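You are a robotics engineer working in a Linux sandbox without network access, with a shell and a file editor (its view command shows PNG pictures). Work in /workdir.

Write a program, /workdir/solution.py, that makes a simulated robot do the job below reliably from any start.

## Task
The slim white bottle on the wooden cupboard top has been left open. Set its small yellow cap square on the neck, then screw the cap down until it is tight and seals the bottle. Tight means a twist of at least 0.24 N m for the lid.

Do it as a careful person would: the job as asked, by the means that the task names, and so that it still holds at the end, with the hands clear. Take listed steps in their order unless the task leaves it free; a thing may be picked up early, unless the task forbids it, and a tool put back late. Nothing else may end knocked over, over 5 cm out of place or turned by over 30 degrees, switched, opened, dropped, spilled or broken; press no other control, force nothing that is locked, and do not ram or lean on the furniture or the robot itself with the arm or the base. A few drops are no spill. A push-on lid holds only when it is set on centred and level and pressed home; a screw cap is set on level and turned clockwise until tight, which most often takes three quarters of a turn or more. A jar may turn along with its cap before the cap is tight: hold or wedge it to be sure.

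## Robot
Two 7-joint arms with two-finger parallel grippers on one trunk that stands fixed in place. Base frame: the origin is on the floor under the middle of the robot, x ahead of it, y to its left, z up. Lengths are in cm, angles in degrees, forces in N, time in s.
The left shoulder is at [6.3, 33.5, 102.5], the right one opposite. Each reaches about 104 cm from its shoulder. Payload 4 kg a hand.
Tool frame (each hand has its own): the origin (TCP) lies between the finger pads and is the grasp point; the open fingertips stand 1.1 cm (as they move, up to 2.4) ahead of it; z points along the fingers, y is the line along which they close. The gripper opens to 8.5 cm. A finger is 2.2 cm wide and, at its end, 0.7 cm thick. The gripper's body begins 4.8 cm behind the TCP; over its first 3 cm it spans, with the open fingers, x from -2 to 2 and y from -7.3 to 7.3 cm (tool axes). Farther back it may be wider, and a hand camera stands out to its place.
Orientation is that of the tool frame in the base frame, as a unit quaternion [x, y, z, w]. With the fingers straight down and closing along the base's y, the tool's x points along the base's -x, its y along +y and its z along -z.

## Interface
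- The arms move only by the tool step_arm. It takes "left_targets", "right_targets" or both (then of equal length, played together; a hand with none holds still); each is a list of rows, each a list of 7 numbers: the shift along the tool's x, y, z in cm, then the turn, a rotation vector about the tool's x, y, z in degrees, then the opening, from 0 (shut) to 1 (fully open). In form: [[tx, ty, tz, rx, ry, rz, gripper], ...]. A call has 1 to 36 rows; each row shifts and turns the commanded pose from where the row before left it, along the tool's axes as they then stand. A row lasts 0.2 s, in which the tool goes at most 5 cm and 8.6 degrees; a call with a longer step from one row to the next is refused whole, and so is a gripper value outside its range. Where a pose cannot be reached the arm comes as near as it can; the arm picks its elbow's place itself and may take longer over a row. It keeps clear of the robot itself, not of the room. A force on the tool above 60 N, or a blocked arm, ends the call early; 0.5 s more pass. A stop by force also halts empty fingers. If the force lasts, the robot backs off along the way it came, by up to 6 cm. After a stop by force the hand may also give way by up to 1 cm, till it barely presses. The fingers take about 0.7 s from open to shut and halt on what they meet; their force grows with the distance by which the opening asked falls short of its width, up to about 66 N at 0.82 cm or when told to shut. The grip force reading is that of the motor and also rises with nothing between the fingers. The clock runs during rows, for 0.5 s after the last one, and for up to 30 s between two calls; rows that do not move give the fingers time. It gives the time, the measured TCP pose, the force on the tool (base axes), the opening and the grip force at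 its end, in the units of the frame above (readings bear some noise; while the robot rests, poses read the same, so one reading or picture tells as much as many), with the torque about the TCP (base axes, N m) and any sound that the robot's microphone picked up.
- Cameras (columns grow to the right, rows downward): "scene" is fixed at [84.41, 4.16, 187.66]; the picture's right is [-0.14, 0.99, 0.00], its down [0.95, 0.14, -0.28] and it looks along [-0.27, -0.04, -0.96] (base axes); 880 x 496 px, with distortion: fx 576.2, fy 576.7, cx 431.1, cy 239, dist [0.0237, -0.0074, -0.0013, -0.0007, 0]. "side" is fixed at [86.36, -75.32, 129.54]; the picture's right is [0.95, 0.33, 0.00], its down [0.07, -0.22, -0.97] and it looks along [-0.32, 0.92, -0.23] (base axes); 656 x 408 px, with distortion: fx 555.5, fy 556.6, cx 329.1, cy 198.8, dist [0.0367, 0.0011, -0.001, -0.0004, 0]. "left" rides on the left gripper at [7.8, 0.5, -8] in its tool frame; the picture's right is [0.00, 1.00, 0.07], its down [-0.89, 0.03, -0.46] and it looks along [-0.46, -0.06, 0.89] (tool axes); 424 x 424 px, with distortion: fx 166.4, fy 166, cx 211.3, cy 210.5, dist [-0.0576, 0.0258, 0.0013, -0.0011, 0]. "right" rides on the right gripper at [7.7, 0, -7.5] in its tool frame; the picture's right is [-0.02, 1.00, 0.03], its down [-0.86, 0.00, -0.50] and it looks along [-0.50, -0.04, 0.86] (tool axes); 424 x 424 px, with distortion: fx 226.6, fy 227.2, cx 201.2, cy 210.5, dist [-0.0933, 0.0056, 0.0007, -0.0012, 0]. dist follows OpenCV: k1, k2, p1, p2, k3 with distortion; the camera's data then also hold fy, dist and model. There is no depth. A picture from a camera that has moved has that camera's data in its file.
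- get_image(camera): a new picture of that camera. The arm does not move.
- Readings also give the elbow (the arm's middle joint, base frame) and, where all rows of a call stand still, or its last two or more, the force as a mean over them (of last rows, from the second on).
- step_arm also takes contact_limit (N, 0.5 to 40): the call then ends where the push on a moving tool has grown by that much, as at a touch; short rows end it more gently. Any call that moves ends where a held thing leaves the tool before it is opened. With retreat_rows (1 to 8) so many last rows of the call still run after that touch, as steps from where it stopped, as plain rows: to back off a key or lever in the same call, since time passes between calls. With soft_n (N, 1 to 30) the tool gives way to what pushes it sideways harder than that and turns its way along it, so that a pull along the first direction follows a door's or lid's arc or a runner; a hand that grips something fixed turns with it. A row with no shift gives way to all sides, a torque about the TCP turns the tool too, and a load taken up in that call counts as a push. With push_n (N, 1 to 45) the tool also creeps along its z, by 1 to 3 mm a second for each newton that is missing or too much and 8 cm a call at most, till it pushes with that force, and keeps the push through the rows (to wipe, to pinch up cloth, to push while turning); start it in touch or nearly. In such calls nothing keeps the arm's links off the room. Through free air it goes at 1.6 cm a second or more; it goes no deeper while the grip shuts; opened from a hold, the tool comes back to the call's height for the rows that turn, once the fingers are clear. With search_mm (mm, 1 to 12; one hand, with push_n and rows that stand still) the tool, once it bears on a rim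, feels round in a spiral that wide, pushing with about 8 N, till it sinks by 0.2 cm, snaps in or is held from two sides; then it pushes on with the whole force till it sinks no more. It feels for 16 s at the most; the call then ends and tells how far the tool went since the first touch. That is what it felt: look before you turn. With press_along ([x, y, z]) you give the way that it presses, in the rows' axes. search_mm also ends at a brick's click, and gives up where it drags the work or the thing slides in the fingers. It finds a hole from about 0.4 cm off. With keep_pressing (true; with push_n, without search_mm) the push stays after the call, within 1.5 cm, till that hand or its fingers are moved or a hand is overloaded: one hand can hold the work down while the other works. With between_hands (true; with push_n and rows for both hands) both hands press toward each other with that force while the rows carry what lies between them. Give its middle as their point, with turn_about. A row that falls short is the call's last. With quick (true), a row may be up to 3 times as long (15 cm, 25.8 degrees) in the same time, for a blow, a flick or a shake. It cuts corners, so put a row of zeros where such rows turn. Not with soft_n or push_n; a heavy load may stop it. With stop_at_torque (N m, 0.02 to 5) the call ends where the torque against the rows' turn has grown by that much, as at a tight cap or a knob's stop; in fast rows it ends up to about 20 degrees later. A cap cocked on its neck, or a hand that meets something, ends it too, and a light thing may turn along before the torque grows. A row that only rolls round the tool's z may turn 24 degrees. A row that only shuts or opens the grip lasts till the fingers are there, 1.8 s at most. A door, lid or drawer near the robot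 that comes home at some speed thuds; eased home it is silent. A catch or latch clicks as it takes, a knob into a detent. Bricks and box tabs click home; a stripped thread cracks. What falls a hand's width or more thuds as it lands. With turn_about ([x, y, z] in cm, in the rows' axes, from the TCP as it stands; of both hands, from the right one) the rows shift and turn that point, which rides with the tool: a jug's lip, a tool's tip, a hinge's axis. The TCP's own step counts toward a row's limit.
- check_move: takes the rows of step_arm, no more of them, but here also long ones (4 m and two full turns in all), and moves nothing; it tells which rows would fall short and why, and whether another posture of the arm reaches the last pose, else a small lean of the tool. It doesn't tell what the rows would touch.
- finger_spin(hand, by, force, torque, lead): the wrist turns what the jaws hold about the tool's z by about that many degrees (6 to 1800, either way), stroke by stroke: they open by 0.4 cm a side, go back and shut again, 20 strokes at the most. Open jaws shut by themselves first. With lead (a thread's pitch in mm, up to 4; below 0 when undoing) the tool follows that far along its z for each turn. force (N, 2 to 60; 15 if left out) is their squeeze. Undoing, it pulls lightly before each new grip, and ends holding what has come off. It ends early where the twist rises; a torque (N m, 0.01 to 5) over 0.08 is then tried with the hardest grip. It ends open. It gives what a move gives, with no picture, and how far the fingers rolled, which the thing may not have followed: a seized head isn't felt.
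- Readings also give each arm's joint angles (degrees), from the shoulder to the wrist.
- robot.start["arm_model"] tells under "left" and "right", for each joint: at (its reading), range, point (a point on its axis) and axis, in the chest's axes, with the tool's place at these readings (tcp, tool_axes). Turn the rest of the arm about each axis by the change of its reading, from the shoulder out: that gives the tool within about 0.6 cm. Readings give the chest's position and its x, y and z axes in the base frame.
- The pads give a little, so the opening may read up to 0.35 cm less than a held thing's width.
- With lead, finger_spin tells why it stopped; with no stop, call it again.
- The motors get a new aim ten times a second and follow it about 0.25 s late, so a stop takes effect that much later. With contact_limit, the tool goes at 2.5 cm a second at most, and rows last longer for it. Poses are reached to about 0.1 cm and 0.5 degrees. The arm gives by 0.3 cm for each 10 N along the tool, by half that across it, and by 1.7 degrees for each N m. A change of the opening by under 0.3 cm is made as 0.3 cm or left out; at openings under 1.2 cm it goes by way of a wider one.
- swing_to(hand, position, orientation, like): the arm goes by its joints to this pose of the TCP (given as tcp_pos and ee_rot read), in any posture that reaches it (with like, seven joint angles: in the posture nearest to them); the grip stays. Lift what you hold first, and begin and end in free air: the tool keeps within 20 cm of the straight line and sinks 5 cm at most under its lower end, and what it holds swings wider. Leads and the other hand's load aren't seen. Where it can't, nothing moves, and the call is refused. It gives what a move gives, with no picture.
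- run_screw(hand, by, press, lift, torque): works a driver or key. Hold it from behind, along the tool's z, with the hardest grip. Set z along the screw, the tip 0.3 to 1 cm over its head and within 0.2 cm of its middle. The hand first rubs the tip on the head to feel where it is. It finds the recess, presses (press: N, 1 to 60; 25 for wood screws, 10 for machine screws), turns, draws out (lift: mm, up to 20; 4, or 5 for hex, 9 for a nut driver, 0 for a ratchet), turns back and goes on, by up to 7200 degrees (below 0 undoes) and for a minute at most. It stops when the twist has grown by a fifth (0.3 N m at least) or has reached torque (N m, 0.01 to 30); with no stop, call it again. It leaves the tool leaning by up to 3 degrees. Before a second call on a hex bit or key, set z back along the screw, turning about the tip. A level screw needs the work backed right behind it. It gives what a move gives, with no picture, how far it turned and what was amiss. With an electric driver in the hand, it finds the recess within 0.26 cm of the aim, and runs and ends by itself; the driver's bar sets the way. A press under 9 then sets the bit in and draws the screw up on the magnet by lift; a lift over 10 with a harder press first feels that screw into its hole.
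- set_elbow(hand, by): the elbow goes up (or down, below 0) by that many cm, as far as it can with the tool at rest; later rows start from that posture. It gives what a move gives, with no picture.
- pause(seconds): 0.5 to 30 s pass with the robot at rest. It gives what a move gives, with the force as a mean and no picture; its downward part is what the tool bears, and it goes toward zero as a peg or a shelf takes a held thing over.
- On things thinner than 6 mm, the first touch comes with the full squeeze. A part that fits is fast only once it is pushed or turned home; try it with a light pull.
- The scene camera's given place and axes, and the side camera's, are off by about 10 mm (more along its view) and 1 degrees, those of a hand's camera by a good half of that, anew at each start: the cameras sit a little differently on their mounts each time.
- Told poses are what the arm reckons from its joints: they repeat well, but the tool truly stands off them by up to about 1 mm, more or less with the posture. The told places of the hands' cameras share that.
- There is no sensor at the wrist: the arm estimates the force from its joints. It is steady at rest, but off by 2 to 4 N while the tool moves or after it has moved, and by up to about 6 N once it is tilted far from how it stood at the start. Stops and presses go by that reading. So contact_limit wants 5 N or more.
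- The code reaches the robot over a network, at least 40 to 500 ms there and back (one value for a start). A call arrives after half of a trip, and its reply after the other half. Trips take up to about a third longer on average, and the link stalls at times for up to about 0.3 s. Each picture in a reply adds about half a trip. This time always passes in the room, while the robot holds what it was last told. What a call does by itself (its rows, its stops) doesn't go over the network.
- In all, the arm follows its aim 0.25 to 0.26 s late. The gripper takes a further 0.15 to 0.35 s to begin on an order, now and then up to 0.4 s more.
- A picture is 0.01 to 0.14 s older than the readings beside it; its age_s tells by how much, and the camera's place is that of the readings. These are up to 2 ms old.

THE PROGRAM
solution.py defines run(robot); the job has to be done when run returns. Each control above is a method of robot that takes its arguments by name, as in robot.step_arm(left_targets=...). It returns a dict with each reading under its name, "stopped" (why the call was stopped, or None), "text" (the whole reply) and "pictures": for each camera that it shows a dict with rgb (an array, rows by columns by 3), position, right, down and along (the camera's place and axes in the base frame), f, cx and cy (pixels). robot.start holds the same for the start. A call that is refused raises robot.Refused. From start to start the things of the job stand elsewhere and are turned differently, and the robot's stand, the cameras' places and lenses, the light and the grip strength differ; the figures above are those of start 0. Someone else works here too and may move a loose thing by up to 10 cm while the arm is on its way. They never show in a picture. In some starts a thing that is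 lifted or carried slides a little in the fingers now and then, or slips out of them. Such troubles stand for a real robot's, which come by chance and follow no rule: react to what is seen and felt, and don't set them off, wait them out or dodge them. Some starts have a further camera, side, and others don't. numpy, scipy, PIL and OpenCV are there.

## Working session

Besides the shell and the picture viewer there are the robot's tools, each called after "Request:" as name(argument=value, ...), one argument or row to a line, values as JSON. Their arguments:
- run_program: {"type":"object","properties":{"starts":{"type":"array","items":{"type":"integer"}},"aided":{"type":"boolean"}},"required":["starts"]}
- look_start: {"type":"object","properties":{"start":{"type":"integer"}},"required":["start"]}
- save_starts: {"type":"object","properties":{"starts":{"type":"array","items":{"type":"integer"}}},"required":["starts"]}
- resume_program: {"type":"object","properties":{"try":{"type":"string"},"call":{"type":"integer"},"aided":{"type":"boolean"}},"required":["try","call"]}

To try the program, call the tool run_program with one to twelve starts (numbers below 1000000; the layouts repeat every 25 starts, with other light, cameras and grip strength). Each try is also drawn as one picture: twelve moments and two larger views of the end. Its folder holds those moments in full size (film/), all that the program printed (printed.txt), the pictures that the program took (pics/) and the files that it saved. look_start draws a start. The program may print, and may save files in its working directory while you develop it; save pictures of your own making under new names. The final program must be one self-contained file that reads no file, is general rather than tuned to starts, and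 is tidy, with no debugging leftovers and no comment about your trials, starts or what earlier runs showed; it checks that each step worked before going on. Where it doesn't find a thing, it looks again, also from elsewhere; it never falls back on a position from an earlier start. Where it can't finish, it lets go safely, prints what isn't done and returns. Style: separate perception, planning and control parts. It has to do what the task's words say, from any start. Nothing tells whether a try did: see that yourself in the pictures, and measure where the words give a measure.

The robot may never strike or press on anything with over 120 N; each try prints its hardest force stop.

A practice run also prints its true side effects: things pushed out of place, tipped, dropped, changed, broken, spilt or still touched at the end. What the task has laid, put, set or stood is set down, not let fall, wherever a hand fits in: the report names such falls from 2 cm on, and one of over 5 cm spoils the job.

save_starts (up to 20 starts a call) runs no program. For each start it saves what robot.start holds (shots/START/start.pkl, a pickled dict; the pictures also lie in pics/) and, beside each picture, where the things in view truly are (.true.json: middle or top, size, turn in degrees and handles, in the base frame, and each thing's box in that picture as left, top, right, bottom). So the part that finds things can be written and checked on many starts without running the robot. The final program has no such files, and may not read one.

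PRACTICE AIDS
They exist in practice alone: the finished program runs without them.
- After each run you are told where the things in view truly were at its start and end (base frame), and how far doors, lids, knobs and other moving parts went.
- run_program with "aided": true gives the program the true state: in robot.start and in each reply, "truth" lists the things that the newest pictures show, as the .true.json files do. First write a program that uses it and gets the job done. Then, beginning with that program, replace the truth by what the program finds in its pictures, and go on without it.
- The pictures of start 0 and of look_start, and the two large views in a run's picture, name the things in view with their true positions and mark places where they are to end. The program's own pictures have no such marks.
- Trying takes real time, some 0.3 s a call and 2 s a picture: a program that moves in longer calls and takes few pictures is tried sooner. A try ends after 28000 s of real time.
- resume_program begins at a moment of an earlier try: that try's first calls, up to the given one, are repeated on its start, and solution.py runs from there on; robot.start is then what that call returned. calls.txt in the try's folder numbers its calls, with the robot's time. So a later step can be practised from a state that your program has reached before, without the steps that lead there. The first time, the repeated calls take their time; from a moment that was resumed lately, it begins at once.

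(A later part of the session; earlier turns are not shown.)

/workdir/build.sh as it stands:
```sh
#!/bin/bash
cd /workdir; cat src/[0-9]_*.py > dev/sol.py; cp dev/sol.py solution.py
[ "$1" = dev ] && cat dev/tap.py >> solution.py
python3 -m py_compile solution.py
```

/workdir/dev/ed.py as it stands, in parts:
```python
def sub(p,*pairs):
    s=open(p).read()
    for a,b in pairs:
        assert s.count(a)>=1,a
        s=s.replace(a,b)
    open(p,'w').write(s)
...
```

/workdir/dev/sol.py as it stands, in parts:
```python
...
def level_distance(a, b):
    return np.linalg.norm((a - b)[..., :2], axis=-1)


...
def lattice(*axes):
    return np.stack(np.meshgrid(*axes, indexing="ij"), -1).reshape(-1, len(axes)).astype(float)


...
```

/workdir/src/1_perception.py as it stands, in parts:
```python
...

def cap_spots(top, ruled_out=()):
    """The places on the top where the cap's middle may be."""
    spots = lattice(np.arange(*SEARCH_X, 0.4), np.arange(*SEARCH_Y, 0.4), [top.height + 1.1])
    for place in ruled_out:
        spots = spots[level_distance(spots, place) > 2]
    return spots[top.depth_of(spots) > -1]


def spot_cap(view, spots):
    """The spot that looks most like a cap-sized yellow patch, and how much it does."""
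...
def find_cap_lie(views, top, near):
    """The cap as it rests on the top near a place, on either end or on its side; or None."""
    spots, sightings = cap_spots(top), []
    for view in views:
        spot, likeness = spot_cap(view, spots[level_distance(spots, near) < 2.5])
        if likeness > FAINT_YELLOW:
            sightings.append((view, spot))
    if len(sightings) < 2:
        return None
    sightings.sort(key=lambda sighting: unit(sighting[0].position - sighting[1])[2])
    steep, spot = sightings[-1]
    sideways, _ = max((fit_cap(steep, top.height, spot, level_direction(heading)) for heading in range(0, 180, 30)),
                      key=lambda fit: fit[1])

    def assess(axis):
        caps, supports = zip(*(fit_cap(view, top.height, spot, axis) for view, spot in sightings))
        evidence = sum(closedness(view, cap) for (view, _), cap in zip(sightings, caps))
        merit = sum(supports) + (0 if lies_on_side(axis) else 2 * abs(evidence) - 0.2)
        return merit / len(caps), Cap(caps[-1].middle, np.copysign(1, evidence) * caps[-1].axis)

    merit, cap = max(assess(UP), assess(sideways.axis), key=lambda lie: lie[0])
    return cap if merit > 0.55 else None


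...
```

```bash
cd /workdir && cat src/2_planning.py
```

```text
# ------------------------------------------------------------------------------------------------
# Planning
# ------------------------------------------------------------------------------------------------

SHOULDERS = {"left": np.array([6.0, 33.3, 102.5]), "right": np.array([6.0, -33.3, 102.5])}
WRIST_TO_TCP = 31.0
CAMERA_PLACE = np.array([7.7, 0.0, -7.7])
WRIST_RANGE = (27.0, 71.8)
HOLD_HEIGHT, HOLD_LEAN, BOTTLE_LIFT = 7.5, 85.0, 1.3
BOTTLE_APPROACH = ((8.0, 12.0), (7.0, 5.0), (4.0, 0.5), (0.0, 0.0))
CAP_OPENING, RELEASE_OPENING = 5.2, 4.4
HOVER_GAP, SEATED_RISE = 2.8, 0.6
LOW_HEIGHT, CARRY_HEIGHT, TRANSIT_HEIGHT = 5.5, 18.0, 24.0
PINCH_LEANS = (20, 27, 34, 41)
PUT_HEADING = 5.0
STAND_SLACK = 0.8


@dataclass
class Pose:
    position: np.ndarray
    axes: np.ndarray

    def shifted(self, shift):
        return Pose(self.position + shift, self.axes)

    def backed_to(self, height):
        """The pose drawn back along the fingers until the TCP is at that height."""
        return self.shifted(self.axes[:, 2] * (height - self.position[2]) / self.axes[2, 2])

    def rolled(self, angle):
        return Pose(self.position, self.axes @ rotation([0, 0, angle]))

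    def turn_to(self, goal):
        """The rotation vector, in this pose's axes, that leads to another's."""
        return Rotation.from_matrix(self.axes.T @ goal.axes).as_rotvec(degrees=True)

    def toward(self, goal, share):
        return Pose(self.position + share * (goal.position - self.position),
                    self.axes @ rotation(share * self.turn_to(goal)))

    def place_of(self, local):
        return self.position + local @ self.axes.T

    def local(self, place):
        return (place - self.position) @ self.axes

    def cap_in_hand(self, cap):
        return Cap(self.local(cap.middle), cap.axis @ self.axes)

    def cap_in_room(self, held):
        return Cap(self.place_of(held.middle), self.axes @ held.axis)


# Where each hand waits, and its arm's posture there: the left elbow points away from the wall.
READY = {"left": Pose(np.array([64.0, 14.0, 117.0]), tool_axes(-35, 75, 180)),
         "right": Pose(np.array([50.0, -12.0, 128.0]), tool_axes(5, 24))}
POSTURES = {"left": [43, 14, 49, 116, 64, -47, -56], "right": [10, 14, -35, 54, 22, 94, 148]}
LOOKOUTS = [READY["right"],
            Pose(np.array([55.0, -32.0, 126.0]), tool_axes(22, 26, 36)),
            Pose(np.array([42.0, 0.0, 127.0]), tool_axes(0, 15)),
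            Pose(np.array([60.0, -8.0, 122.0]), tool_axes(5, 26)),
            Pose(np.array([44.0, -26.0, 124.0]), tool_axes(45, 15, 45))]

# Where a fallen cap can lodge on the left hand, in its tool frame.
HAND_LEDGE = lattice([0.5, 4.5], [-6.5, 6.5], [-10, -1])


def hand_boxes(opening):
    """Lower and upper corners of the boxes that enclose a hand, in its tool frame."""
    half = opening / 2
    boxes = np.array([(-1.1, 1.1, half + 0.8, -2, fingertip_reach(opening)),  # pads
                      (-2, 2, half + 2.5, -4.5, -1),                          # finger links
                      (-2, 2, max(6.4, half + 3.1), -9, -4.5),                # knuckles
                      (-4.3, 4.3, 4.3, -36, -9),                              # wrist
                      (4, 10.3, 2, -12, -8),                                  # camera
                      (4, 9.4, 4.6, -16.5, -13),                              # sensor head
                      (-5.6, -3, 2, -12.5, -8)])                              # connector
    return boxes[:, [0, 2, 3]] * [1, -1, 1], boxes[:, [1, 2, 4]]


def hand_balls(pose, opening):
    """A hand as an obstacle: rows of x, y, z and radius."""
    points = [lattice(*(np.linspace(a + 1, b - 1, int((b - a) / 2.5) + 1) for a, b in zip(low, high)))
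              for low, high in zip(*hand_boxes(opening))]
    return np.pad(pose.place_of(np.vstack(points)), ((0, 0), (0, 1)), constant_values=1.2)


def holder_balls(hold):
    """The left hand and the bottle in it."""
    sizes = [(h, BOTTLE_RADIUS) for h in (1, 3, 5, 7, 9)] + [(11, 1.6), (12.2, 1.3)]
    bottle = [[*(hold.position + (h - HOLD_HEIGHT) * UP), radius] for h, radius in sizes]
    return np.vstack([bottle, hand_balls(hold, 2 * BOTTLE_RADIUS)])


def clutter_balls(top):
    """Clutter of unknown height, taken to be as tall as a mug."""
    return np.array([[*(spot + h * UP), 0.8] for spot in top.clutter for h in (2, 5.5, 9)]).reshape(-1, 4)


def obstacle_balls(top, holds):
    return np.vstack([clutter_balls(top), *map(holder_balls, holds)])


def clearance(pose, opening, balls):
    """The least distance between a hand and some obstacles."""
    balls = balls[level_distance(balls[:, :3], pose.position) < 30]
    low, high = hand_boxes(opening)
    local = pose.local(balls[:, :3])[:, None]
    gaps = np.linalg.norm(local - np.clip(local, low, high), axis=2) - balls[:, 3:]
    return gaps.min(initial=10.0)


def wrist_of(pose):
    return pose.position - WRIST_TO_TCP * pose.axes[:, 2]


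def overreach(side, pose):
    """By how much a pose is too near or too far for that arm."""
    stretch = np.linalg.norm(wrist_of(pose) - SHOULDERS[side])
    return max(WRIST_RANGE[0] - stretch, stretch - WRIST_RANGE[1], 0)


def shortfall(value, wanted):
    return np.maximum(wanted - value, 0)


def easy_hold_heading(foot):
    """The left hand points along its arm when far out, and more across it when near."""
    reach = foot - SHOULDERS["left"]
    return heading_of(reach) - np.interp(np.hypot(*reach[:2]), [65, 90], [20, 8])


def hold_pose(foot, heading=None, back=0.0, rise=0.0):
    """The left hand round the bottle, or so far back from it and above."""
    heading = easy_hold_heading(foot) if heading is None else heading
    return Pose(foot + (HOLD_HEIGHT + rise) * UP - back * level_direction(heading),
                tool_axes(heading, HOLD_LEAN, 180))


def righted_hold(hold, tilt):
    """The hold, pitched against a tilt of the bottle as far as the wrist stays off the top."""
    return Pose(hold.position, tool_axes(heading_of(hold.axes[:, 2]), np.clip(HOLD_LEAN - tilt, 65, 92), 180))


def plan_hold_heading(foot, top):
    """The heading from which to take the bottle. The wrist stays inside the shoulder's line."""
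    clutter, easy = clutter_balls(top), easy_hold_heading(foot)

    def cost(heading):
        poses = [hold_pose(foot, heading, *stage) for stage in BOTTLE_APPROACH]
        return abs(heading - easy) + max(100 * overreach("left", pose)
                                         + 30 * shortfall(SHOULDERS["left"][1] + 5, wrist_of(pose)[1])
                                         + 15 * shortfall(clearance(pose, FULL_OPENING, clutter), 2)
                                         for pose in poses)

    heading = min(easy + np.arange(-30, 31, 3), key=cost)
    if overreach("left", hold_pose(foot, heading)) > 1.5:
        raise Failure("the bottle is out of the left hand's reach")
    return heading


def lowest_fingertip(pose, opening):
    return pose.place_of(lattice([-1.1, 1.1], [-opening / 2, opening / 2], [fingertip_reach(opening)]))[:, 2].min()


def pinch_pose(middle, floor, axes):
    """The right hand round the cap, aimed at its top, the shut fingertips just above floor."""
    pose = Pose(middle + CAP_HEIGHT / 2 * UP, axes)
    return pose.backed_to(pose.position[2] + floor + 0.25 - lowest_fingertip(pose, 2 * CAP_RADIUS))


def raised(pose, height):
    """The right hand drawn up from a pose. To stay in reach it backs a little or, if upright, leans outward."""
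    rise = max(height - pose.position[2], 0)
    if pose.axes[2, 2] > -0.99:
        return pose.shifted(rise * (UP - 0.364 * level_direction(heading_of(pose.axes[:, 2]))))
    hinge = level_direction(heading_of(pose.position - SHOULDERS["right"]) - 90)
    return Pose(pose.position + rise * UP, rotation(np.clip(2.5 * (rise - 4), 0, 20) * hinge) @ pose.axes)


def way_over(start, goal, height, wrist_angle):
    """Poses that lead up to a height, round the way that the wrist has room for, and over a goal."""
    first, last = raised(start, height), raised(goal, height)
    angle = wrist_angle - (wrapped(wrist_angle - roll_between(first.axes, last.axes) - 15) + 15)
    return [first, first.rolled(angle / 2), first.rolled(angle), last] if abs(angle) > 60 else [first, last]


def way_clearance(way, opening, balls):
    return min(clearance(start.toward(goal, share), opening, balls)
               for start, goal in zip(way, way[1:]) for share in np.linspace(0, 1, 10))


def plan_carry(start, goal, wrist_angle, top, hold):
    """The lowest free way on which to carry the cap."""
    obstacles = obstacle_balls(top, [hold])
    for height in top.height + np.array([LOW_HEIGHT, CARRY_HEIGHT, TRANSIT_HEIGHT]):
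        way = way_over(start, goal, max(height, goal.position[2]), wrist_angle)
        if way_clearance(way, 2 * CAP_RADIUS, obstacles) > 2:
            break
    return way


def seating_heading(hold):
    """The right hand's heading at which both cameras see the cap, from well apart."""
    return heading_of(hold.axes[:, 2]) + 48


def sits_square(cap, mouth):
    """Whether the cap is level and has sunk over the neck."""
    return cap.axis[2] > np.cos(np.radians(9)) and cap.middle[2] - mouth[2] < CAP_HEIGHT / 2 + 0.3


def settled(axis):
    """The axis of a cap once it has been let go on the top."""
    return unit(axis * ([1, 1, 0] if lies_on_side(axis) else UP))


def turns_left(axis):
    """How many times a cap that is put down like this has to be taken and turned to be upright.

    Rolling a half-leaning hand over turns the cap by a quarter, which stands it upright if its
    closed end faced the hand. Any other cap on its side has to be swivelled first.
    """
    if axis[2] > 0.98:
        return 0
    if abs(axis[2]) > 0.2:
        return np.inf
    return 1 if axis @ level_direction(PUT_HEADING) < -0.9 else 2


def plan_put_axes(cap, axes):
    """Given the tool's axes as it takes a cap: the turns then left, and the axes to put it down with."""
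    choices = [tool_axes(PUT_HEADING, lean) for lean in (*PINCH_LEANS, 0)]
    choices += [tool_axes(PUT_HEADING, lean, 180) for lean in (0, 90 - PINCH_LEANS[-1])]
    return min(((turns_left(put @ (cap.axis @ axes)), put) for put in choices), key=lambda choice: choice[0])


def cap_grips(cap):
    """Tool axes that bring the pads flat against the cap, as (cost, axes)."""
    outward = heading_of(cap.middle - SHOULDERS["right"])
    swings, grips = (15, 30, 45, 60, 80), []
    if lies_on_side(cap.axis):
        swing = (outward - heading_of(cap.axis) + 10) % 180 - 10
        swings, grips = [(swing + 10) % 90 - 10], [(0, tool_axes(outward - swing, 0))]
    return grips + [(0.05 * swing + 0.3 * (lean - PINCH_LEANS[0]), tool_axes(outward - swing, lean))
                    for swing, lean in itertools.product(swings, PINCH_LEANS)]


def cap_pinches(cap, top):
    """The ways to take the cap from the top, as (cost, pose), the cheapest first."""
    clutter, pinches = clutter_balls(top), []
    for cost, axes in cap_grips(cap):
        pose = pinch_pose(cap.middle, top.height, axes)
        if overreach("right", pose) + overreach("right", raised(pose, top.height + TRANSIT_HEIGHT)) == 0:
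            cost += 10 * shortfall(clearance(pose, CAP_OPENING, clutter), 2)
            cost += 0 if cap.upright else 12 * plan_put_axes(cap, axes)[0]
            pinches += [(cost, pose)] if cost < np.inf else []
    if not pinches:
        raise Failure("the cap is out of the right hand's reach")
    return sorted(pinches, key=lambda pinch: pinch[0])


def best_pinch(pinches, hold):
    """The best (cost, pose) while the left hand holds the bottle; the pose is None if there is no room."""
    obstacles, best = holder_balls(hold), (np.inf, None)
    for cost, pose in pinches:
        if cost >= best[0]:
            break
        gap = min(clearance(raised(pose, pose.position[2] + rise), CAP_OPENING, obstacles) for rise in (0, 5, 15))
        if gap > 1:
            best = min(best, (cost + 25 * shortfall(gap, 3), pose), key=lambda pinch: pinch[0])
    return best


def plan_end_look(cap, top, hold):
    """A pose from which the right hand's camera looks at an end of a cap that lies on its side."""
    obstacles = obstacle_balls(top, [hold])

    def cost(pose):
        sight = unit(pose.place_of(CAMERA_PLACE) - cap.middle)
        return (abs(abs(sight @ cap.axis) - 0.7) + overreach("right", pose)
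                + shortfall(clearance(pose, CAP_OPENING, obstacles), 2))

    poses = [raised(pinch, top.height + height).rolled(angle) for _, pinch in cap_pinches(cap, top)
             for height in (8, 12, CARRY_HEIGHT) for angle in (0, 90, 180, 270)]
    return min((pose.shifted(2 * pose.axes[:, 0] * [1, 1, 0]) for pose in poses), key=cost)


def turning_pinch(cap, floor, axes, put_axes):
    """A pinch that keeps the fingertips off the top both where the cap is taken and where it is put."""
    put_middle = at_height(cap.middle, floor + rest_height(put_axes @ (cap.axis @ axes)))
    middle = max(pinch_pose(cap.middle, floor, axes).local(cap.middle),
                 pinch_pose(put_middle, floor, put_axes).local(put_middle), key=lambda middle: middle[2])
    return Pose(cap.middle - axes @ middle, axes)


def upright_overreach(point):
    return overreach("right", Pose(point, tool_axes(0, 0)))


def suits_screwing(foot, slack=0.0):
    return upright_overreach(foot + (BOTTLE_HEIGHT + 3) * UP) <= slack


def clutter_distance(points, top):
    if len(top.clutter) == 0:
        return np.full(points.shape[:-1], np.inf)
    return cKDTree(top.clutter[:, :2]).query(points[..., :2])[0]


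def free_spots(top):
    spots = lattice(np.arange(50, 82), np.arange(-30, 26), [top.height])
    return spots[(top.depth_of(spots) > 4) & (top.inset_of(spots) > -2)]


def crampedness(spots, top):
    """A cost for being near the top's edges or the things on it."""
    return (0.3 * shortfall(top.depth_of(spots), 12) ** 2 + shortfall(top.inset_of(spots), 6) ** 2
            + 5 * shortfall(clutter_distance(spots, top), 10))


def plan_put(held, axes, top, holds):
    """The pose that puts the held cap down on a free spot, in reach of the upright hand."""
    spots, obstacles = free_spots(top), obstacle_balls(top, holds)
    costs = crampedness(spots, top) + [10 * upright_overreach(spot + [3, 0, 3]) for spot in spots]
    best_cost, best_pose = np.inf, None
    for index in np.argsort(costs):
        if costs[index] >= best_cost:
            break
        pose = Pose(spots[index] + rest_height(axes @ held.axis) * UP - axes @ held.middle, axes)
        cost = costs[index] + 15 * shortfall(clearance(pose, CAP_OPENING, obstacles), 5)
        if cost < best_cost:
            best_cost, best_pose = cost, pose
    return best_pose


def plan_wait(pose, held, top, route):
    """Where the right hand waits while the bottle goes along a route: with the cap low down, if there is room."""
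    if held is not None:
        holds = [hold_pose(spot) for leg in zip(route, route[1:]) for spot in np.linspace(*leg, 8)]
        low = raised(plan_put(held, headed(pose.axes, PUT_HEADING), top, holds), top.height + LOW_HEIGHT)
        if clearance(low, 2 * CAP_RADIUS, obstacle_balls(top, holds)) > 2.5:
            return low
    return raised(pose, top.height + TRANSIT_HEIGHT + 2)


def plan_stand(foot, top, cap=None):
    """Where to stand the bottle: in reach for screwing and, if the cap is given, out of its way.

    Where no spot does both, one that frees the cap is chosen. For a cap that has to be turned
    over, the bottle stands well to the left.
    """
    spots = np.vstack([foot, free_spots(top)])
    costs = 0.5 * level_distance(spots, foot) + crampedness(spots, top)
    if cap is None or cap.upright:
        suited = np.array([suits_screwing(foot, STAND_SLACK), *map(suits_screwing, spots[1:])])
        costs += (1000 if cap is None else 35) * ~suited
    if cap is not None:
        costs += 4 * shortfall(spots[:, 1], max(cap.middle[1] - 3, -np.inf if cap.upright else 13))
    costs[0] -= 3
    clutter, pinches = clutter_balls(top), None if cap is None else cap_pinches(cap, top)
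    best_cost, best_spot = np.inf, None
    for index in np.argsort(costs):
        cost, spot = costs[index], spots[index]
        if cost >= best_cost:
            break
        hold = hold_pose(spot)
        cost += 100 * overreach("left", hold) + 15 * shortfall(clearance(hold, FULL_OPENING, clutter), 2)
        if cap is not None:
            cost += best_pinch(pinches, hold)[0] - pinches[0][0]
        if cost < best_cost:
            best_cost, best_spot = cost, spot
    if best_spot is None:
        raise Failure("the cap lies where the hands would be in each other's way")
    return best_spot


def plan_route(start, goal, top, cap=None):
    """Places to carry the bottle through, low over the top, round the cap and the clutter."""
    bends = np.vstack([(start + goal) / 2, lattice(np.arange(50, 95, 2), np.arange(-32, 24, 2), [start[2]])])
    shares = np.linspace(0, 1, 20)[:, None, None]
    paths = np.concatenate([start + shares * (bends - start), bends + shares * (goal - bends)])
    costs = (level_distance(bends, start) + level_distance(bends, goal)
             + 10 * shortfall(clutter_distance(paths, top), 9).max(axis=0)
             + 10 * shortfall(np.minimum(top.depth_of(bends), top.inset_of(bends)), 5)
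             + 10 * shortfall(97, level_distance(bends, SHOULDERS["left"])))
    if cap is not None:
        costs += 30 * shortfall(level_distance(paths, cap.middle), 6).max(axis=0)
    costs[0] -= 0.1
    best = np.argmin(costs)
    return [start, bends[best], goal] if best else [start, goal]
```

```bash
cd /workdir && sed -n 1,330p src/3_control.py
```

```text
# ------------------------------------------------------------------------------------------------
# Control
# ------------------------------------------------------------------------------------------------

MAX_ROWS = 36
TOUCH_FORCE, GUARD_FORCE, SEAT_PUSH, SCREW_PUSH = 6.0, 14.0, 8.0, 6.0
BOTTLE_SQUEEZE, FIRM_SQUEEZE = 24.0, 42.0
PINCH_BITE, SCREW_BITE = 0.55, 0.75
SEAL_TWIST, ENOUGH_TWIST, WANTED_TWIST = 0.15, 0.32, 0.43
GIVE_PER_TWIST = 1.7
LEAST_TURN, MOST_TURN = 120.0, 1100.0


def motions_between(start, goal, step):
    """The rows that lead straight from one pose to another, by about step cm each."""
    shift = goal.position - start.position
    turn = start.turn_to(goal).round(4)
    only_rolls = not np.any(shift) and not np.any(turn[:2])
    count = int(max(np.linalg.norm(shift) / step, np.linalg.norm(turn) / (20 if only_rolls else 7))) + 1
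    return [[*(shift / count) @ start.axes @ rotation(turn * row / count), *(turn / count)] for row in range(count)]


class Hand:
    """One arm, its gripper and its camera. Both hands share the newest readings."""

    def __init__(self, robot, readings, side):
        self.robot, self.readings, self.side = robot, readings, side
        self.opening = min(self.reading("grip_width"), FULL_OPENING)
        self.mount_turn, self.mount_shift = np.eye(3), np.zeros(3)

    def reading(self, name):
        return self.readings[f"{self.side}_{name}"]

    @property
    def pose(self):
        return Pose(np.array(self.reading("tcp_pos"), float),
                    Rotation.from_quat(self.reading("ee_rot")).as_matrix())

    @property
    def wrist_angle(self):
        return self.reading("joint angles")[6]

    @property
    def out_of_posture(self):
        return np.abs(np.subtract(self.reading("joint angles"), POSTURES[self.side])).max() > 50

    @property
    def holds(self):
        return self.reading("gripper_force") > 6 and self.reading("grip_width") > self.opening + 0.12

    def call(self, name, **arguments):
        """Run a control; returns why it was stopped, or None."""
        try:
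            reply = getattr(self.robot, name)(**arguments)
        except self.robot.Refused as refusal:
            raise Setback(f"{name} was refused: {refusal}") from refusal
        self.readings.update(reply)
        if "left the tool" in (reply["stopped"] or ""):
            raise Slip("a held thing left the fingers")
        return reply["stopped"]

    def play(self, motions, **options):
        rows = [[*map(float, motion), self.opening / FULL_OPENING] for motion in motions]
        for first in range(0, len(rows), MAX_ROWS):
            stopped = self.call("step_arm", **{f"{self.side}_targets": rows[first:first + MAX_ROWS]}, **options)
            if stopped:
                return stopped
        return None

    def follow(self, poses, step, **options):
        """Go through some poses in one call; returns why it was stopped, or None."""
        legs = [motions_between(start, goal, step) for start, goal in zip([self.pose, *poses], poses)]
        return self.play(np.vstack([*legs, np.zeros(6)]), **options)

    def move(self, goal, step=3.0, guarded=False, within=0.4, via=()):
        """Go to a pose and make sure of getting there. A guarded move is slow and ends at a touch."""
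        options = {"contact_limit": GUARD_FORCE} if guarded else {}
        for poses in ([*via, goal], [goal], [goal]):
            stopped = self.follow(poses, step, **options)
            if stopped:
                raise (Setback if guarded else Failure)(stopped)
            miss = np.linalg.norm(self.pose.position - goal.position)
            if miss < within:
                break
        if miss > 0.6 or np.linalg.norm(self.pose.turn_to(goal)) > 3:
            raise Setback(f"the {self.side} hand fell short of its goal")

    def feel_down(self, goal, step=0.1):
        """Creep toward a pose; tells whether something was touched on the way."""
        return self.follow([goal], step, contact_limit=TOUCH_FORCE) is not None

    def swing_to_ready(self):
        """Take up the ready pose and posture. If there is no way from here, the next try starts elsewhere."""
        goal = READY[self.side]
        try:
            stopped = self.call("swing_to", hand=self.side, position=goal.position.tolist(), like=POSTURES[self.side],
                                orientation=Rotation.from_matrix(goal.axes).as_quat().tolist())
        except Setback:
            self.move(self.pose.shifted(UP).rolled(15))
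            raise
        if stopped:
            raise Failure(stopped)
        if self.out_of_posture:
            raise Setback(f"the {self.side} arm is not in its ready posture")

    def roll(self, angle, step, **options):
        """Turn about the fingers' line; returns how far it went, and why it stopped or None."""
        start, count = self.pose, int(np.ceil(abs(angle) / step))
        stopped = self.play([[0, 0, 0, 0, 0, angle / count]] * count, **options)
        return start.turn_to(self.pose)[2], stopped

    def set_opening(self, opening):
        self.opening = float(opening)
        self.play(np.zeros((2, 6)))

    def tool_view(self):
        """A new picture, with its camera as told in the tool frame."""
        picture = self.robot.get_image(camera=self.side)["pictures"][self.side]
        axes = np.array([picture[name] for name in ("right", "down", "along")]).T
        return View(picture, self.pose.local(np.array(picture["position"])), self.pose.axes.T @ axes)

    def placed(self, view, pose):
        """A view from the tool frame put into the base frame, its mounting error taken out."""
        view = View(view.picture, pose.place_of(view.position + self.mount_shift),
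                    pose.axes @ self.mount_turn @ view.axes)
        view.cover(map(pose.place_of, gripper_parts(self.reading("grip_width"))))
        return view

    def look(self):
        view = self.tool_view()
        return self.placed(view, self.pose)


def persist(step, tries):
    """Run a step until it works."""
    while True:
        try:
            return step()
        except Setback as setback:
            tries -= setback.weight
            if tries <= 0:
                raise Failure(str(setback)) from setback
            print(f"Trying again: {setback}")


class Job:
    """The steps of the job, and what is known so far."""

    def __init__(self, robot):
        readings = dict(robot.start)
        self.left, self.right = Hand(robot, readings, "left"), Hand(robot, readings, "right")
        self.top = None
        self.bottle = None      # the middle of its foot
        self.home = None        # where it stood, and the heading from which it was taken
        self.loose_cap = None   # the cap while it rests on the top
        self.empty_spots = []   # where the cap was just looked for in vain
        self.held_cap = None    # the cap, in the tool frame, while the right hand carries it
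        self.seated_cap = None  # the cap while it is on the neck
        self.mouth = None
        self.slack_axes = None  # the left hand's axes while nothing twists the bottle
        self.turned = 0.0
        self.tight = False

    def run(self):
        self.get_ready()
        persist(self.take_bottle, 5)
        self.home = (self.bottle, heading_of(self.left.pose.axes[:, 2]))
        persist(self.close_bottle, 12)
        persist(self.clear_right_hand, 2)
        persist(self.return_bottle, 4)
        self.withdraw()
        self.check_result()

    @property
    def bottle_parts(self):
        return OPEN_BOTTLE if self.seated_cap is None else CAPPED_BOTTLE

    def left_undone(self):
        if self.seated_cap is None:
            return "the cap is not on the bottle"
        return "the closed bottle is not known to stand in its place" if self.tight else "the cap is not tight"

    # Looking round

    def get_ready(self):
        """Swing to the ready poses; correct each camera by how it sees its fingers before and after."""
        for hand in (self.right, self.left):
            before = hand.tool_view()
            persist(hand.swing_to_ready, 6)
            hand.mount_turn, hand.mount_shift = find_mount_error([before, hand.tool_view()],
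                                                                 hand.reading("grip_width"))

    def seek_bottle(self):
        """Find the bottle, and what else stands about, from as many lookouts as it takes."""
        views = [self.left.look()]
        for lookout in LOOKOUTS:
            self.right.move(lookout)
            views.append(self.right.look())
            foot = find_bottle(views, self.bottle_parts) if len(views) > 2 else None
            if foot is not None:
                self.right.move(LOOKOUTS[1])
                self.bottle, self.top = foot, find_worktop(views[0], views[1:], foot)
                return
        raise Setback("the bottle was not found")

    def scan_for_cap(self, least):
        """Go from lookout to lookout until the cap shows clearly; tells whether anything is yellow enough."""
        sightings = []
        for lookout in LOOKOUTS:
            self.right.move(lookout)
            view = self.right.look()
            view.cover([self.left.pose.place_of(HAND_LEDGE)])
            sightings.append(spot_cap(view, cap_spots(self.top, self.empty_spots)))
            if sightings[-1][1] > CLEAR_YELLOW:
                break
        spot, likeness = max(sightings, key=lambda sighting: sighting[1])
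        axis = UP if self.loose_cap is None else self.loose_cap.axis
        self.loose_cap = Cap(spot, axis) if likeness > least else None
        return likeness > least

    def seek_cap(self):
        """Find the cap on the top, if need be with the left hand out of the way."""
        if self.scan_for_cap(CLEAR_YELLOW):
            return
        self.withdraw()
        self.empty_spots = self.empty_spots[1:]
        found = self.scan_for_cap(FAINT_YELLOW)
        persist(self.take_bottle, 3)
        if not found:
            raise (Setback if self.empty_spots else Failure)("the cap is nowhere to be seen on the top")

    def examine_cap(self):
        """See how the cap lies, from three sides."""
        above = raised(self.plan_pinch(), self.top.height + CARRY_HEIGHT)
        self.reach(above)
        views, angle = [self.right.look()], 90 if self.right.wrist_angle > 10 else -90
        for _ in range(2):
            self.right.roll(angle, 18)
            views.append(self.right.look())
        self.right.roll(-2 * angle, 18)
        cap = find_cap_lie(views, self.top, self.loose_cap.middle)
        if cap is None:
            self.empty_spots.append(self.loose_cap.middle)
            raise Setback("the cap is not where it was")
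        self.loose_cap, self.empty_spots = cap, []

    def examine_end(self, expected):
        """See which end of a cap on its side is the closed one, unless it lies as it was put down."""
        cap = self.loose_cap
        evidence = expected @ cap.axis
        if abs(evidence) < 0.9:
            self.reach(plan_end_look(cap, self.top, self.left.pose))
            view = self.right.look()
            evidence = closedness(view, self.sight_cap(view))
        cap.axis = cap.axis if evidence > 0 else -cap.axis

    def sight_cap(self, view):
        cap = find_cap(view, self.top.height, self.loose_cap)
        if cap is None:
            raise Setback("the cap is not where it was")
        return cap

    def sight_bottle(self):
        foot = fit_bottle([self.left.look()], self.bottle_parts, self.bottle, [1.8, 1.8, 1.0])
        if foot is None:
            raise Setback("the bottle is not where it was")
        self.bottle, self.top.height = foot, foot[2]

    def sight_neck(self, guess):
        """The cap at or over the neck, as the two hands' cameras see it; also returns their views."""
        views = [self.left.look(), self.right.look()]
        self.check_grip()
        return measure_cap(views, guess, self.right.pose.axes[:, 1]), views

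    def check_result(self):
        views = [self.left.look(), self.right.look()]
        if not any(shows_cap_on(view, self.bottle) for view in views):
            raise Failure("the capped bottle is not seen where it was put")
        print("Done: the bottle stands closed in its place.")

    # Holding and moving the bottle

    def take_bottle(self):
        """Close in on the bottle with a new look at each stage, and grip it."""
        self.seek_bottle()
        heading = plan_hold_heading(self.bottle, self.top)
        try:
            for stage in BOTTLE_APPROACH:
                self.left.move(hold_pose(self.bottle, heading, *stage), guarded=stage != BOTTLE_APPROACH[0])
                self.sight_bottle()
            self.grip_bottle(heading)
        except Setback:
            self.withdraw()
            raise

    def squeeze_bottle(self, force):
        """Shut the fingers little by little, so that the bottle is pressed no harder than need be."""
        hand = self.left
        while hand.opening > 2 * BOTTLE_RADIUS - 1.5 and not (hand.holds and hand.reading("gripper_force") > force):
            hand.set_opening(min(hand.opening, 2 * BOTTLE_RADIUS - 0.34) - 0.31)

    def grip_bottle(self, heading):
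        self.left.move(hold_pose(self.bottle, heading), guarded=True, within=0.12)
        self.squeeze_bottle(BOTTLE_SQUEEZE)
        if not self.left.holds:
            raise Setback("the bottle is not between the fingers")

    def release_bottle(self):
        """Open the fingers, and see that the bottle stands by itself."""
        self.left.set_opening(FULL_OPENING)
        self.bottle = at_height(self.left.pose.position, self.bottle[2])
        self.sight_bottle()

    def regrip_bottle(self):
        """Let the bottle settle upright on the top, and grip it anew."""
        try:
            self.release_bottle()
            self.grip_bottle(heading_of(self.left.pose.axes[:, 2]))
        except Setback:
            self.withdraw()
            persist(self.take_bottle, 3)

    def carry_bottle(self, route, heading=None):
        """Carry the bottle just above the top, and set it down upright."""
        hand, goal = self.left, route[-1]
        try:
            hand.move(hand.pose.shifted(BOTTLE_LIFT * UP), 0.4)
            for spot in route[1:]:
                hand.move(hold_pose(spot, heading if spot is goal else None, rise=BOTTLE_LIFT), guarded=True)
            self.straighten_bottle()
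```

```bash
cd /workdir && sed -n 331,610p src/3_control.py; cat dev/tap.py; cat dev/chk.py; cat dev/lg.sh dev/tw.sh
```

```text
        finally:
            hand.feel_down(Pose(at_height(hand.pose.position, goal[2] + HOLD_HEIGHT - 0.15), hand.pose.axes), 0.15)
        self.bottle = goal

    def straighten_bottle(self):
        hold = self.left.pose
        tilt = measure_bottle_tilt(self.left.look(), self.bottle_parts, hold.position - HOLD_HEIGHT * UP,
                                   hold.position, hold.axes[:, 1])
        if abs(tilt) > 5:
            self.left.move(righted_hold(hold, tilt), guarded=True)

    def make_room(self):
        """Stand the bottle where the right hand needs it next."""
        goal = at_height(plan_stand(self.bottle, self.top, self.loose_cap), self.bottle[2])
        if level_distance(goal, self.bottle) < 0.5:
            return
        route = plan_route(self.bottle, goal, self.top, self.loose_cap)
        wait = plan_wait(self.right.pose, self.held_cap, self.top, route)
        if self.held_cap is None:
            self.right.move(wait)
        else:
            self.carry_cap(wait)
        try:
            self.carry_bottle(route)
        finally:
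            self.regrip_bottle()

    def return_bottle(self):
        goal, heading = self.home
        if level_distance(goal, self.bottle) > 1:
            try:
                self.carry_bottle(plan_route(self.bottle, at_height(goal, self.bottle[2]), self.top), heading)
                self.release_bottle()
            except Setback:
                self.regrip_bottle()
                raise

    # Fetching the cap

    def close_bottle(self):
        self.clear_right_hand()
        self.mouth = self.bottle + BOTTLE_HEIGHT * UP
        if shows_cap_on(self.left.look(), self.bottle):
            self.seated_cap = self.seated_cap or Cap(self.mouth + SEATED_RISE * UP, UP)
        else:
            self.seated_cap = None
            self.fetch_cap()
            self.make_room()
            self.seat_cap()
        self.screw_cap()

    def fetch_cap(self):
        """Take the cap with its open end down; if it lies otherwise, turn it over first."""
        for _ in range(8):
            self.seek_cap()
            self.make_room()
            expected = self.loose_cap.axis
            self.examine_cap()
            self.make_room()
            if lies_on_side(self.loose_cap.axis):
                self.examine_end(expected)
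            cap, axes = self.loose_cap, self.plan_pinch().axes
            put_axes = axes if cap.upright else plan_put_axes(cap, axes)[1]
            self.take_cap(axes, put_axes)
            if cap.upright:
                return
            self.put_cap_down(put_axes)
        raise Failure("the cap could not be turned open end down")

    def plan_pinch(self):
        _, pose = best_pinch(cap_pinches(self.loose_cap, self.top), self.left.pose)
        if pose is None:
            raise Setback("the left hand is in the way of the cap")
        return pose

    def reach(self, goal):
        """Bring the right hand to a pose, passing high enough to clear what is on the way."""
        hand = self.right
        hand.move(goal, via=way_over(hand.pose, goal, self.top.height + TRANSIT_HEIGHT, hand.wrist_angle))

    def carry_cap(self, goal):
        hand = self.right
        self.check_grip()
        hand.move(goal, via=plan_carry(hand.pose, goal, hand.wrist_angle, self.top, self.left.pose))

    def check_grip(self):
        if self.held_cap is not None and not self.right.holds:
            raise Slip("the cap is no longer in the fingers")

    def take_cap(self, axes, put_axes):
        """Come down on the cap with a new look at each stage, feel for the top, and pinch the cap."""
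        hand, top, cap = self.right, self.top, self.loose_cap
        eyes, sights = [], []

        def pinch():
            return turning_pinch(cap, top.height, axes, put_axes)

        def look():
            view = hand.look()
            eyes.append(view.position)
            sights.append(self.sight_cap(view).middle - view.position)
            cap.middle = meeting_point_at(top.height + rest_height(cap.axis), eyes, sights)

        self.reach(raised(pinch(), top.height + 12))
        look()
        hand.move(raised(pinch(), top.height + 6.5))
        look()
        hand.move(pinch().shifted(0.6 * UP), guarded=True)
        touched = hand.feel_down(pinch().shifted(-2.4 * UP))
        felt = lowest_fingertip(hand.pose, hand.reading("grip_width"))
        if not touched or abs(felt - top.height) > 1.2:
            raise Setback("the fingers did not come down on the top")
        cap.middle[2] += felt - top.height
        top.height = felt
        hand.move(pinch(), 0.5)
        look()
        hand.move(pinch(), 0.5, within=0.1)
        self.pinch_cap(CAP_HEIGHT if abs(cap.axis @ axes[:, 1]) > 0.7 else 2 * CAP_RADIUS, PINCH_BITE)
        self.held_cap, self.loose_cap = hand.pose.cap_in_hand(cap), None

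    def pinch_cap(self, width, bite):
        self.right.set_opening(width - bite)
        if not self.right.holds or abs(self.right.reading("grip_width") - width) > 0.45:
            raise Setback("the cap is not between the fingers")

    def put_cap_down(self, axes):
        hand = self.right
        goal = plan_put(self.held_cap, axes, self.top, [self.left.pose])
        self.carry_cap(goal.shifted(1.4 * UP))
        hand.feel_down(goal.shifted(-0.6 * UP), 0.2)
        self.held_cap, self.loose_cap = None, hand.pose.cap_in_room(self.held_cap)
        self.loose_cap.axis = settled(self.loose_cap.axis)
        hand.set_opening(hand.reading("grip_width") + 0.6)
        self.clear_right_hand()

    # Seating the cap and screwing it down

    def seat_cap(self):
        """Bring the cap level over the mouth, as both cameras see them, and lower it on the neck."""
        hand = self.right
        self.mouth = self.bottle + BOTTLE_HEIGHT * UP
        axes = headed(hand.pose.axes, seating_heading(self.left.pose))

        def over_mouth(gap):
            return Pose(self.mouth + (gap + CAP_HEIGHT / 2) * UP - axes @ self.held_cap.middle, axes)

        def rests_on_rim():
            return hand.pose.position[2] > over_mouth(0.2).position[2]

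        self.carry_cap(over_mouth(HOVER_GAP))
        for _ in range(4):
            cap, views = self.sight_neck(hand.pose.cap_in_room(self.held_cap))
            self.held_cap = hand.pose.cap_in_hand(cap)
            self.mouth = measure_mouth(views, self.mouth)
            tilt = turn_between(cap.axis, UP)
            axes = rotation(tilt) @ hand.pose.axes
            if np.linalg.norm(tilt) < 5 and level_distance(cap.middle, self.mouth) < 0.5:
                break
            hand.move(over_mouth(HOVER_GAP), 1.0)
        else:
            raise Setback("the cap does not come level over the mouth")
        hand.move(over_mouth(1.0), 1.0, within=0.15)
        hand.feel_down(over_mouth(-0.9), 0.16)
        for search in ({}, {"search_mm": 5}):
            if hand.holds and rests_on_rim():
                hand.play(np.zeros((4, 6)), push_n=SEAT_PUSH, press_along=(-UP @ hand.pose.axes).tolist(), **search)
        if not hand.holds or rests_on_rim():
            raise Setback("the cap did not go over the neck")
        self.held_cap, self.seated_cap, self.turned = None, hand.pose.cap_in_room(self.held_cap), 0.0
        hand.set_opening(RELEASE_OPENING)

    def grip_seated_cap(self):
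        """Close the upright hand on the cap, centred on it and with the wrist wound back."""
        hand = self.right

        def grip():
            middle = self.seated_cap.middle
            return pinch_pose(middle, middle[2] - CAP_HEIGHT / 2 + 0.1, tool_axes(seating_heading(self.left.pose), 0))

        hand.set_opening(RELEASE_OPENING)
        if level_distance(hand.pose.position, self.mouth) > 3:
            self.reach(grip().shifted(2.5 * UP))
        hand.move(grip().shifted(0.1 * UP), 0.5, via=way_over(hand.pose, grip(), 0, hand.wrist_angle)[:-1])
        self.seated_cap, _ = self.sight_neck(self.seated_cap)
        hand.move(grip(), 0.5, within=0.06)
        self.slack_axes = self.left.pose.axes
        self.pinch_cap(2 * CAP_RADIUS, SCREW_BITE)

    def twist(self):
        """The clockwise twist that the bottle passes on to the left hand, by how far that arm gives."""
        give = Rotation.from_matrix(self.left.pose.axes @ self.slack_axes.T).as_rotvec(degrees=True)
        return -give[2] / GIVE_PER_TWIST

    def screw_cap(self):
        hand = self.right
        self.grip_seated_cap()
        if not sits_square(self.seated_cap, self.mouth):
            self.take_cap_off("the cap sits askew on the neck")
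        while self.turned < MOST_TURN:
            if hand.wrist_angle < -135 or not hand.holds:
                self.grip_seated_cap()
            angle, stopped = hand.roll(30, 2.5, push_n=SCREW_PUSH, stop_at_torque=0.5)
            self.turned += angle
            if not stopped and self.twist() < SEAL_TWIST:
                continue
            if self.turned < LEAST_TURN and self.twist() > ENOUGH_TWIST:
                self.take_cap_off("the cap binds before it is down")
            if self.turned >= LEAST_TURN and self.tighten():
                return
        self.take_cap_off("the cap turns without getting tight")

    def tighten(self):
        """Ease off, then turn in small steps with the hardest grip; tells whether the cap is tight."""
        hand, twists = self.right, [0.0]
        hand.set_opening(RELEASE_OPENING)
        self.slack_axes = self.left.pose.axes
        hand.set_opening(0)
        while max(twists) < WANTED_TWIST and len(twists) <= 24 and hand.wrist_angle > -168:
            if len(twists) == 12:
                self.squeeze_bottle(FIRM_SQUEEZE)
            self.turned += hand.roll(2 * GIVE_PER_TWIST * (WANTED_TWIST + 0.15 - twists[-1]), 3)[0]
            twists.append(self.twist())
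        hand.set_opening(RELEASE_OPENING)
        twist = max(twists) - max(self.twist(), 0)
        self.tight = twist >= ENOUGH_TWIST
        if self.tight:
            print(f"The cap is tight: {twist:.2f} N m after {self.turned:.0f} degrees.")
        return self.tight

    def take_cap_off(self, reason):
        """Undo a cap that did not go on properly and lift it off, so that it can be set on anew."""
        hand = self.right
        hand.roll(-min(self.turned + 15, 165 - hand.wrist_angle), 4)
        self.held_cap, self.seated_cap = hand.pose.cap_in_hand(self.seated_cap), None
        hand.move(raised(hand.pose, hand.pose.position[2] + 2), 0.2, guarded=True)
        raise Setback(reason)

    # Letting go

    def clear_right_hand(self):
        """Put down what the right hand carries, and bring it back to its ready pose."""
        hand = self.right
        if self.held_cap is not None and hand.holds:
            axis = hand.pose.cap_in_room(self.held_cap).axis
            self.put_cap_down(rotation(turn_between(axis, settled(axis))) @ hand.pose.axes)
            return
        self.held_cap = None
        hand.set_opening(CAP_OPENING)
        self.reach(READY["right"])
        if hand.out_of_posture:
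            hand.swing_to_ready()

    def withdraw(self):
        """Let go of the bottle and back the left hand away from it."""
        hand = self.left
        hand.set_opening(FULL_OPENING)
        height = hand.pose.position[2] - self.top.height - HOLD_HEIGHT
        start, backward = hand.pose, -level_direction(heading_of(hand.pose.axes[:, 2]))
        for back, rise in BOTTLE_APPROACH[-2::-1]:
            if rise > height - 2:
                hand.move(start.shifted((back if height < 2 else 0) * backward + max(rise - height, 0) * UP), 1.0)
        hand.move(READY["left"])

    def let_go(self):
        """Leave things as tidy as can be, with both hands empty."""
        steps = [self.clear_right_hand, self.return_bottle] if self.home and self.left.holds else []
        for step in [*steps, self.withdraw] if self.top else []:
            try:
                step()
            except (Failure, Setback) as trouble:
                print(f"Could not tidy up: {trouble}")


def run(robot):
    job = Job(robot)
    try:
        job.run()
    except (Failure, Setback) as trouble:
        print(f"Not done: {job.left_undone()} ({trouble}).")
        job.let_go()


# ---- development add-on ----
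import pickle as _pk, time as _tm, traceback as _tb
np.set_printoptions(precision=2, suppress=True, linewidth=200)
_LOG = []
def _say(*a): _LOG.append(' '.join(str(x) for x in a))
def _short(x):
    if isinstance(x, np.ndarray): return str(x) if x.size < 8 else f'<{x.shape}>'
    if isinstance(x, (tuple, list)): return '(' + ' '.join(_short(y) for y in x) + ')'
    if isinstance(x, Pose): return f'Pose({x.position} hd {heading_of(x.axes[:,2]):.0f} lean {np.degrees(np.arccos(-.99999*x.axes[2,2])):.0f})'
    if isinstance(x, Cap): return f'Cap({x.middle} {x.axis})'
    if isinstance(x, float): return f'{x:.2f}'
    return str(x)[:150]
def _wrap(owner, name, args=False):
    f = owner[name] if isinstance(owner, dict) else getattr(owner, name)
    def g(*a, **k):
        if args: _say('>>', name)
        t = _tm.process_time()
        try: r = f(*a, **k)
        except Exception as e:
            _say('  !', name, repr(e)); raise
        if not args or r is not None: _say('  =', name, _short(r), f'{_tm.process_time()-t:.1f}s')
        return r
    if isinstance(owner, dict): owner[name] = g
    else: setattr(owner, name, g)
for _n in list(globals()):
    if _n.startswith(('find_', 'measure_', 'plan_', 'fit_', 'spot_', 'shows_cap', 'closedness')) and _n not in ('find_edges', 'fit_cap', 'plan_put_axes', 'find_worktop', 'find_clutter'): _wrap(globals(), _n)
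_TRUE = {}
for _n in list(vars(Job)):
    if not _n.startswith('_') and callable(getattr(Job, _n)): _wrap(Job, _n, _n not in ('twist', 'plan_pinch'))
class _Tap:
    def __init__(s, r): s.r = r; s.start = r.start; s.Refused = r.Refused; s.shots = []; s.last = dict(r.start); s.n = 0
    def __getattr__(s, name):
        def f(**k):
            s.n += 1
            r = getattr(s.r, name)(**k); s.last.update(r); d = s.last
            tr = [(t['name'][:3], t['centre'], t['yaw'], t['tilt']) for t in r.get('truth', []) if t['name'][:3] == 'mic' or (t['name'] == 'lid' and max(t.get('size', [0])) > 2.6)]
            for t in tr: _TRUE[t[0]] = np.array(t[1]) - (6.65 * UP if t[0] == 'mic' else 0)
            if name == 'get_image':
                s.shots.append((str(s.n), k['camera'], {a: b for a, b in d.items() if a not in ('arm_model', 'text')})); _say(f' #{s.n} shot {len(s.shots)-1}', k['camera'], *tr)
            elif name != 'pause':
                h = k.get('hand') or ('left' if 'left_targets' in k else 'right')
                ex = [l[:130] for l in r['text'].split('\n') if not l.startswith(('left_', 'right_', 'chest', 'time', 'right joints', 'left joints'))]
                _say(f' #{s.n}', h[0].upper(), d['time'], d[h+'_tcp_pos'], 'F', d[h+'_contact_force'], 'w', d[h+'_grip_width'], d[h+'_gripper_force'], 'q67', d[h+'_joint angles'][5:], 'ey', d[h+'_elbow'][1], *ex)
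            return r
        return f
_run = run
def run(robot):
    tap = _Tap(robot)
    try: _run(tap)
    finally:
        open('log.txt', 'w').write('\n'.join(_LOG) + '\n'); _pk.dump(tap.shots, open('shots.pkl', 'wb'))
import re,sys,glob,numpy as np
np.set_printoptions(precision=1,suppress=True)
A=lambda s:np.array(s.replace(',',' ').split(),float)
for r in sorted(sum((glob.glob(f'/workdir/runs/{a}*') for a in sys.argv[1:]),[])):
    L=open(r+'/log.txt').read()
    if 'measure_mouth' not in L: continue
    b=A(re.search(r'find_bottle \[(.*)\]',L)[1]); c=A(re.search(r'find_cap_lie Cap\(\[([^]]*)\]',L)[1])
    sl=[A(re.search(r'fit_bottle \[(.*)\]',k)[1])-A(re.findall(r'\[([^]]*)\]',k.split('\n')[0])[-1]) for k in L.split('>> return_bottle')[0].split('= plan_route')[1:] if 'fit_bottle [' in k]
    pre,S=L.rsplit('>> seat_cap',1)
    hov=A(re.search(r' R [\d.]+ \[([^]]*)\]',S)[1]); m=re.search(r'measure_cap Cap\(\[([^]]*)\] \[([^]]*)\]',S)
    pin=A(re.findall(r'>> pinch_cap\n #\d+ R [\d.]+ \[([^]]*)\]',pre)[-1]); fc=A(re.findall(r'find_cap Cap\(\[([^]]*)\]',pre)[-1])
    mo=A(re.findall(r'measure_mouth \[([^]]*)\]',S)[-1]); sc=re.search(r'measure_cap Cap\(\[([^]]*)\] \[([^]]*)\]',S.split('>> screw_cap')[-1])
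    print(r[14:],'b',b[:2],'c',c[:2],'bslide',*[round(np.linalg.norm(s),1) for s in sl],'inhand',A(m[1])-hov-(fc-pin),'tilt %d'%np.degrees(np.hypot(*A(m[2])[:2])),'looks',S.count('= measure_mouth'),'SEARCH'*('first touch' in S or 'felt' in S),'seat',A(sc[1])-mo,'%d'%np.degrees(np.hypot(*A(sc[2])[:2])))
#!/bin/bash
# lg.sh RUN FROM N : compact log
grep -v 'fit_outline\|>> sight' /workdir/runs/$1/log.txt | sed -n "/$2/,\$p" | sed -e 's/ q67 \[[^]]*\] ey [-0-9.]*//' -e "s/[][,']//g" -e 's/stopped in row/STOP/; s/the force on the tool changed.*/force/; s/ 0.[0-9]s$//; s/(right hand)://; s/(left hand)://' | awk '/= twist/{printf " tw %s",$3; next} {printf "\n%s",$0}' | head -$3 | cut -c1-150
#!/bin/bash
for r in /workdir/runs/$1*; do echo -n "${r##*/} "; /workdir/dev/lg.sh ${r##*/} 'screw_cap' 4000 | sed '/return_bottle/,$d' | awk '/^>> (screw_cap|tighten|take_cap_off|squeeze|grip_seated)/{printf " %s:",substr($2,1,5)} /^ #.* R /{s=""; if($0~/STOP/)s="S"; if($(NF-1)=="tw")printf " %s%s",s,$NF; else if(s!="") printf " S"}' | sed 's/0\././g'; echo; done
```

```bash
cd /workdir/dev && cat ed.py && cat > e50.py <<'EOF'
from ed import *
sub('/workdir/src/1_perception.py',
('''    spots, sightings = cap_spots(top), []
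    for view in views:
        spot, likeness = spot_cap(view, spots[level_distance(spots, near) < 2.5])
''','''    steps, sightings = np.linspace(-2.4, 2.4, 13), []
    for view in views:
        spot, likeness = spot_cap(view, lattice(near[0] + steps, near[1] + steps, [top.height + 1.1]))
'''),
('def cap_spots(top, ruled_out=()):','def cap_spots(top, ruled_out):'))
EOF
python3 e50.py && cd .. && ./build.sh dev && echo ok
```

```text
def sub(p,*pairs):
    s=open(p).read()
    for a,b in pairs:
        assert s.count(a)>=1,a
        s=s.replace(a,b)
    open(p,'w').write(s)
def block(p,a,b,new):
    s=open(p).read(); i=s.index(a); j=s.index(b,i+1) if b else len(s)
    open(p,'w').write(s[:i]+new+s[j:])
ok
```

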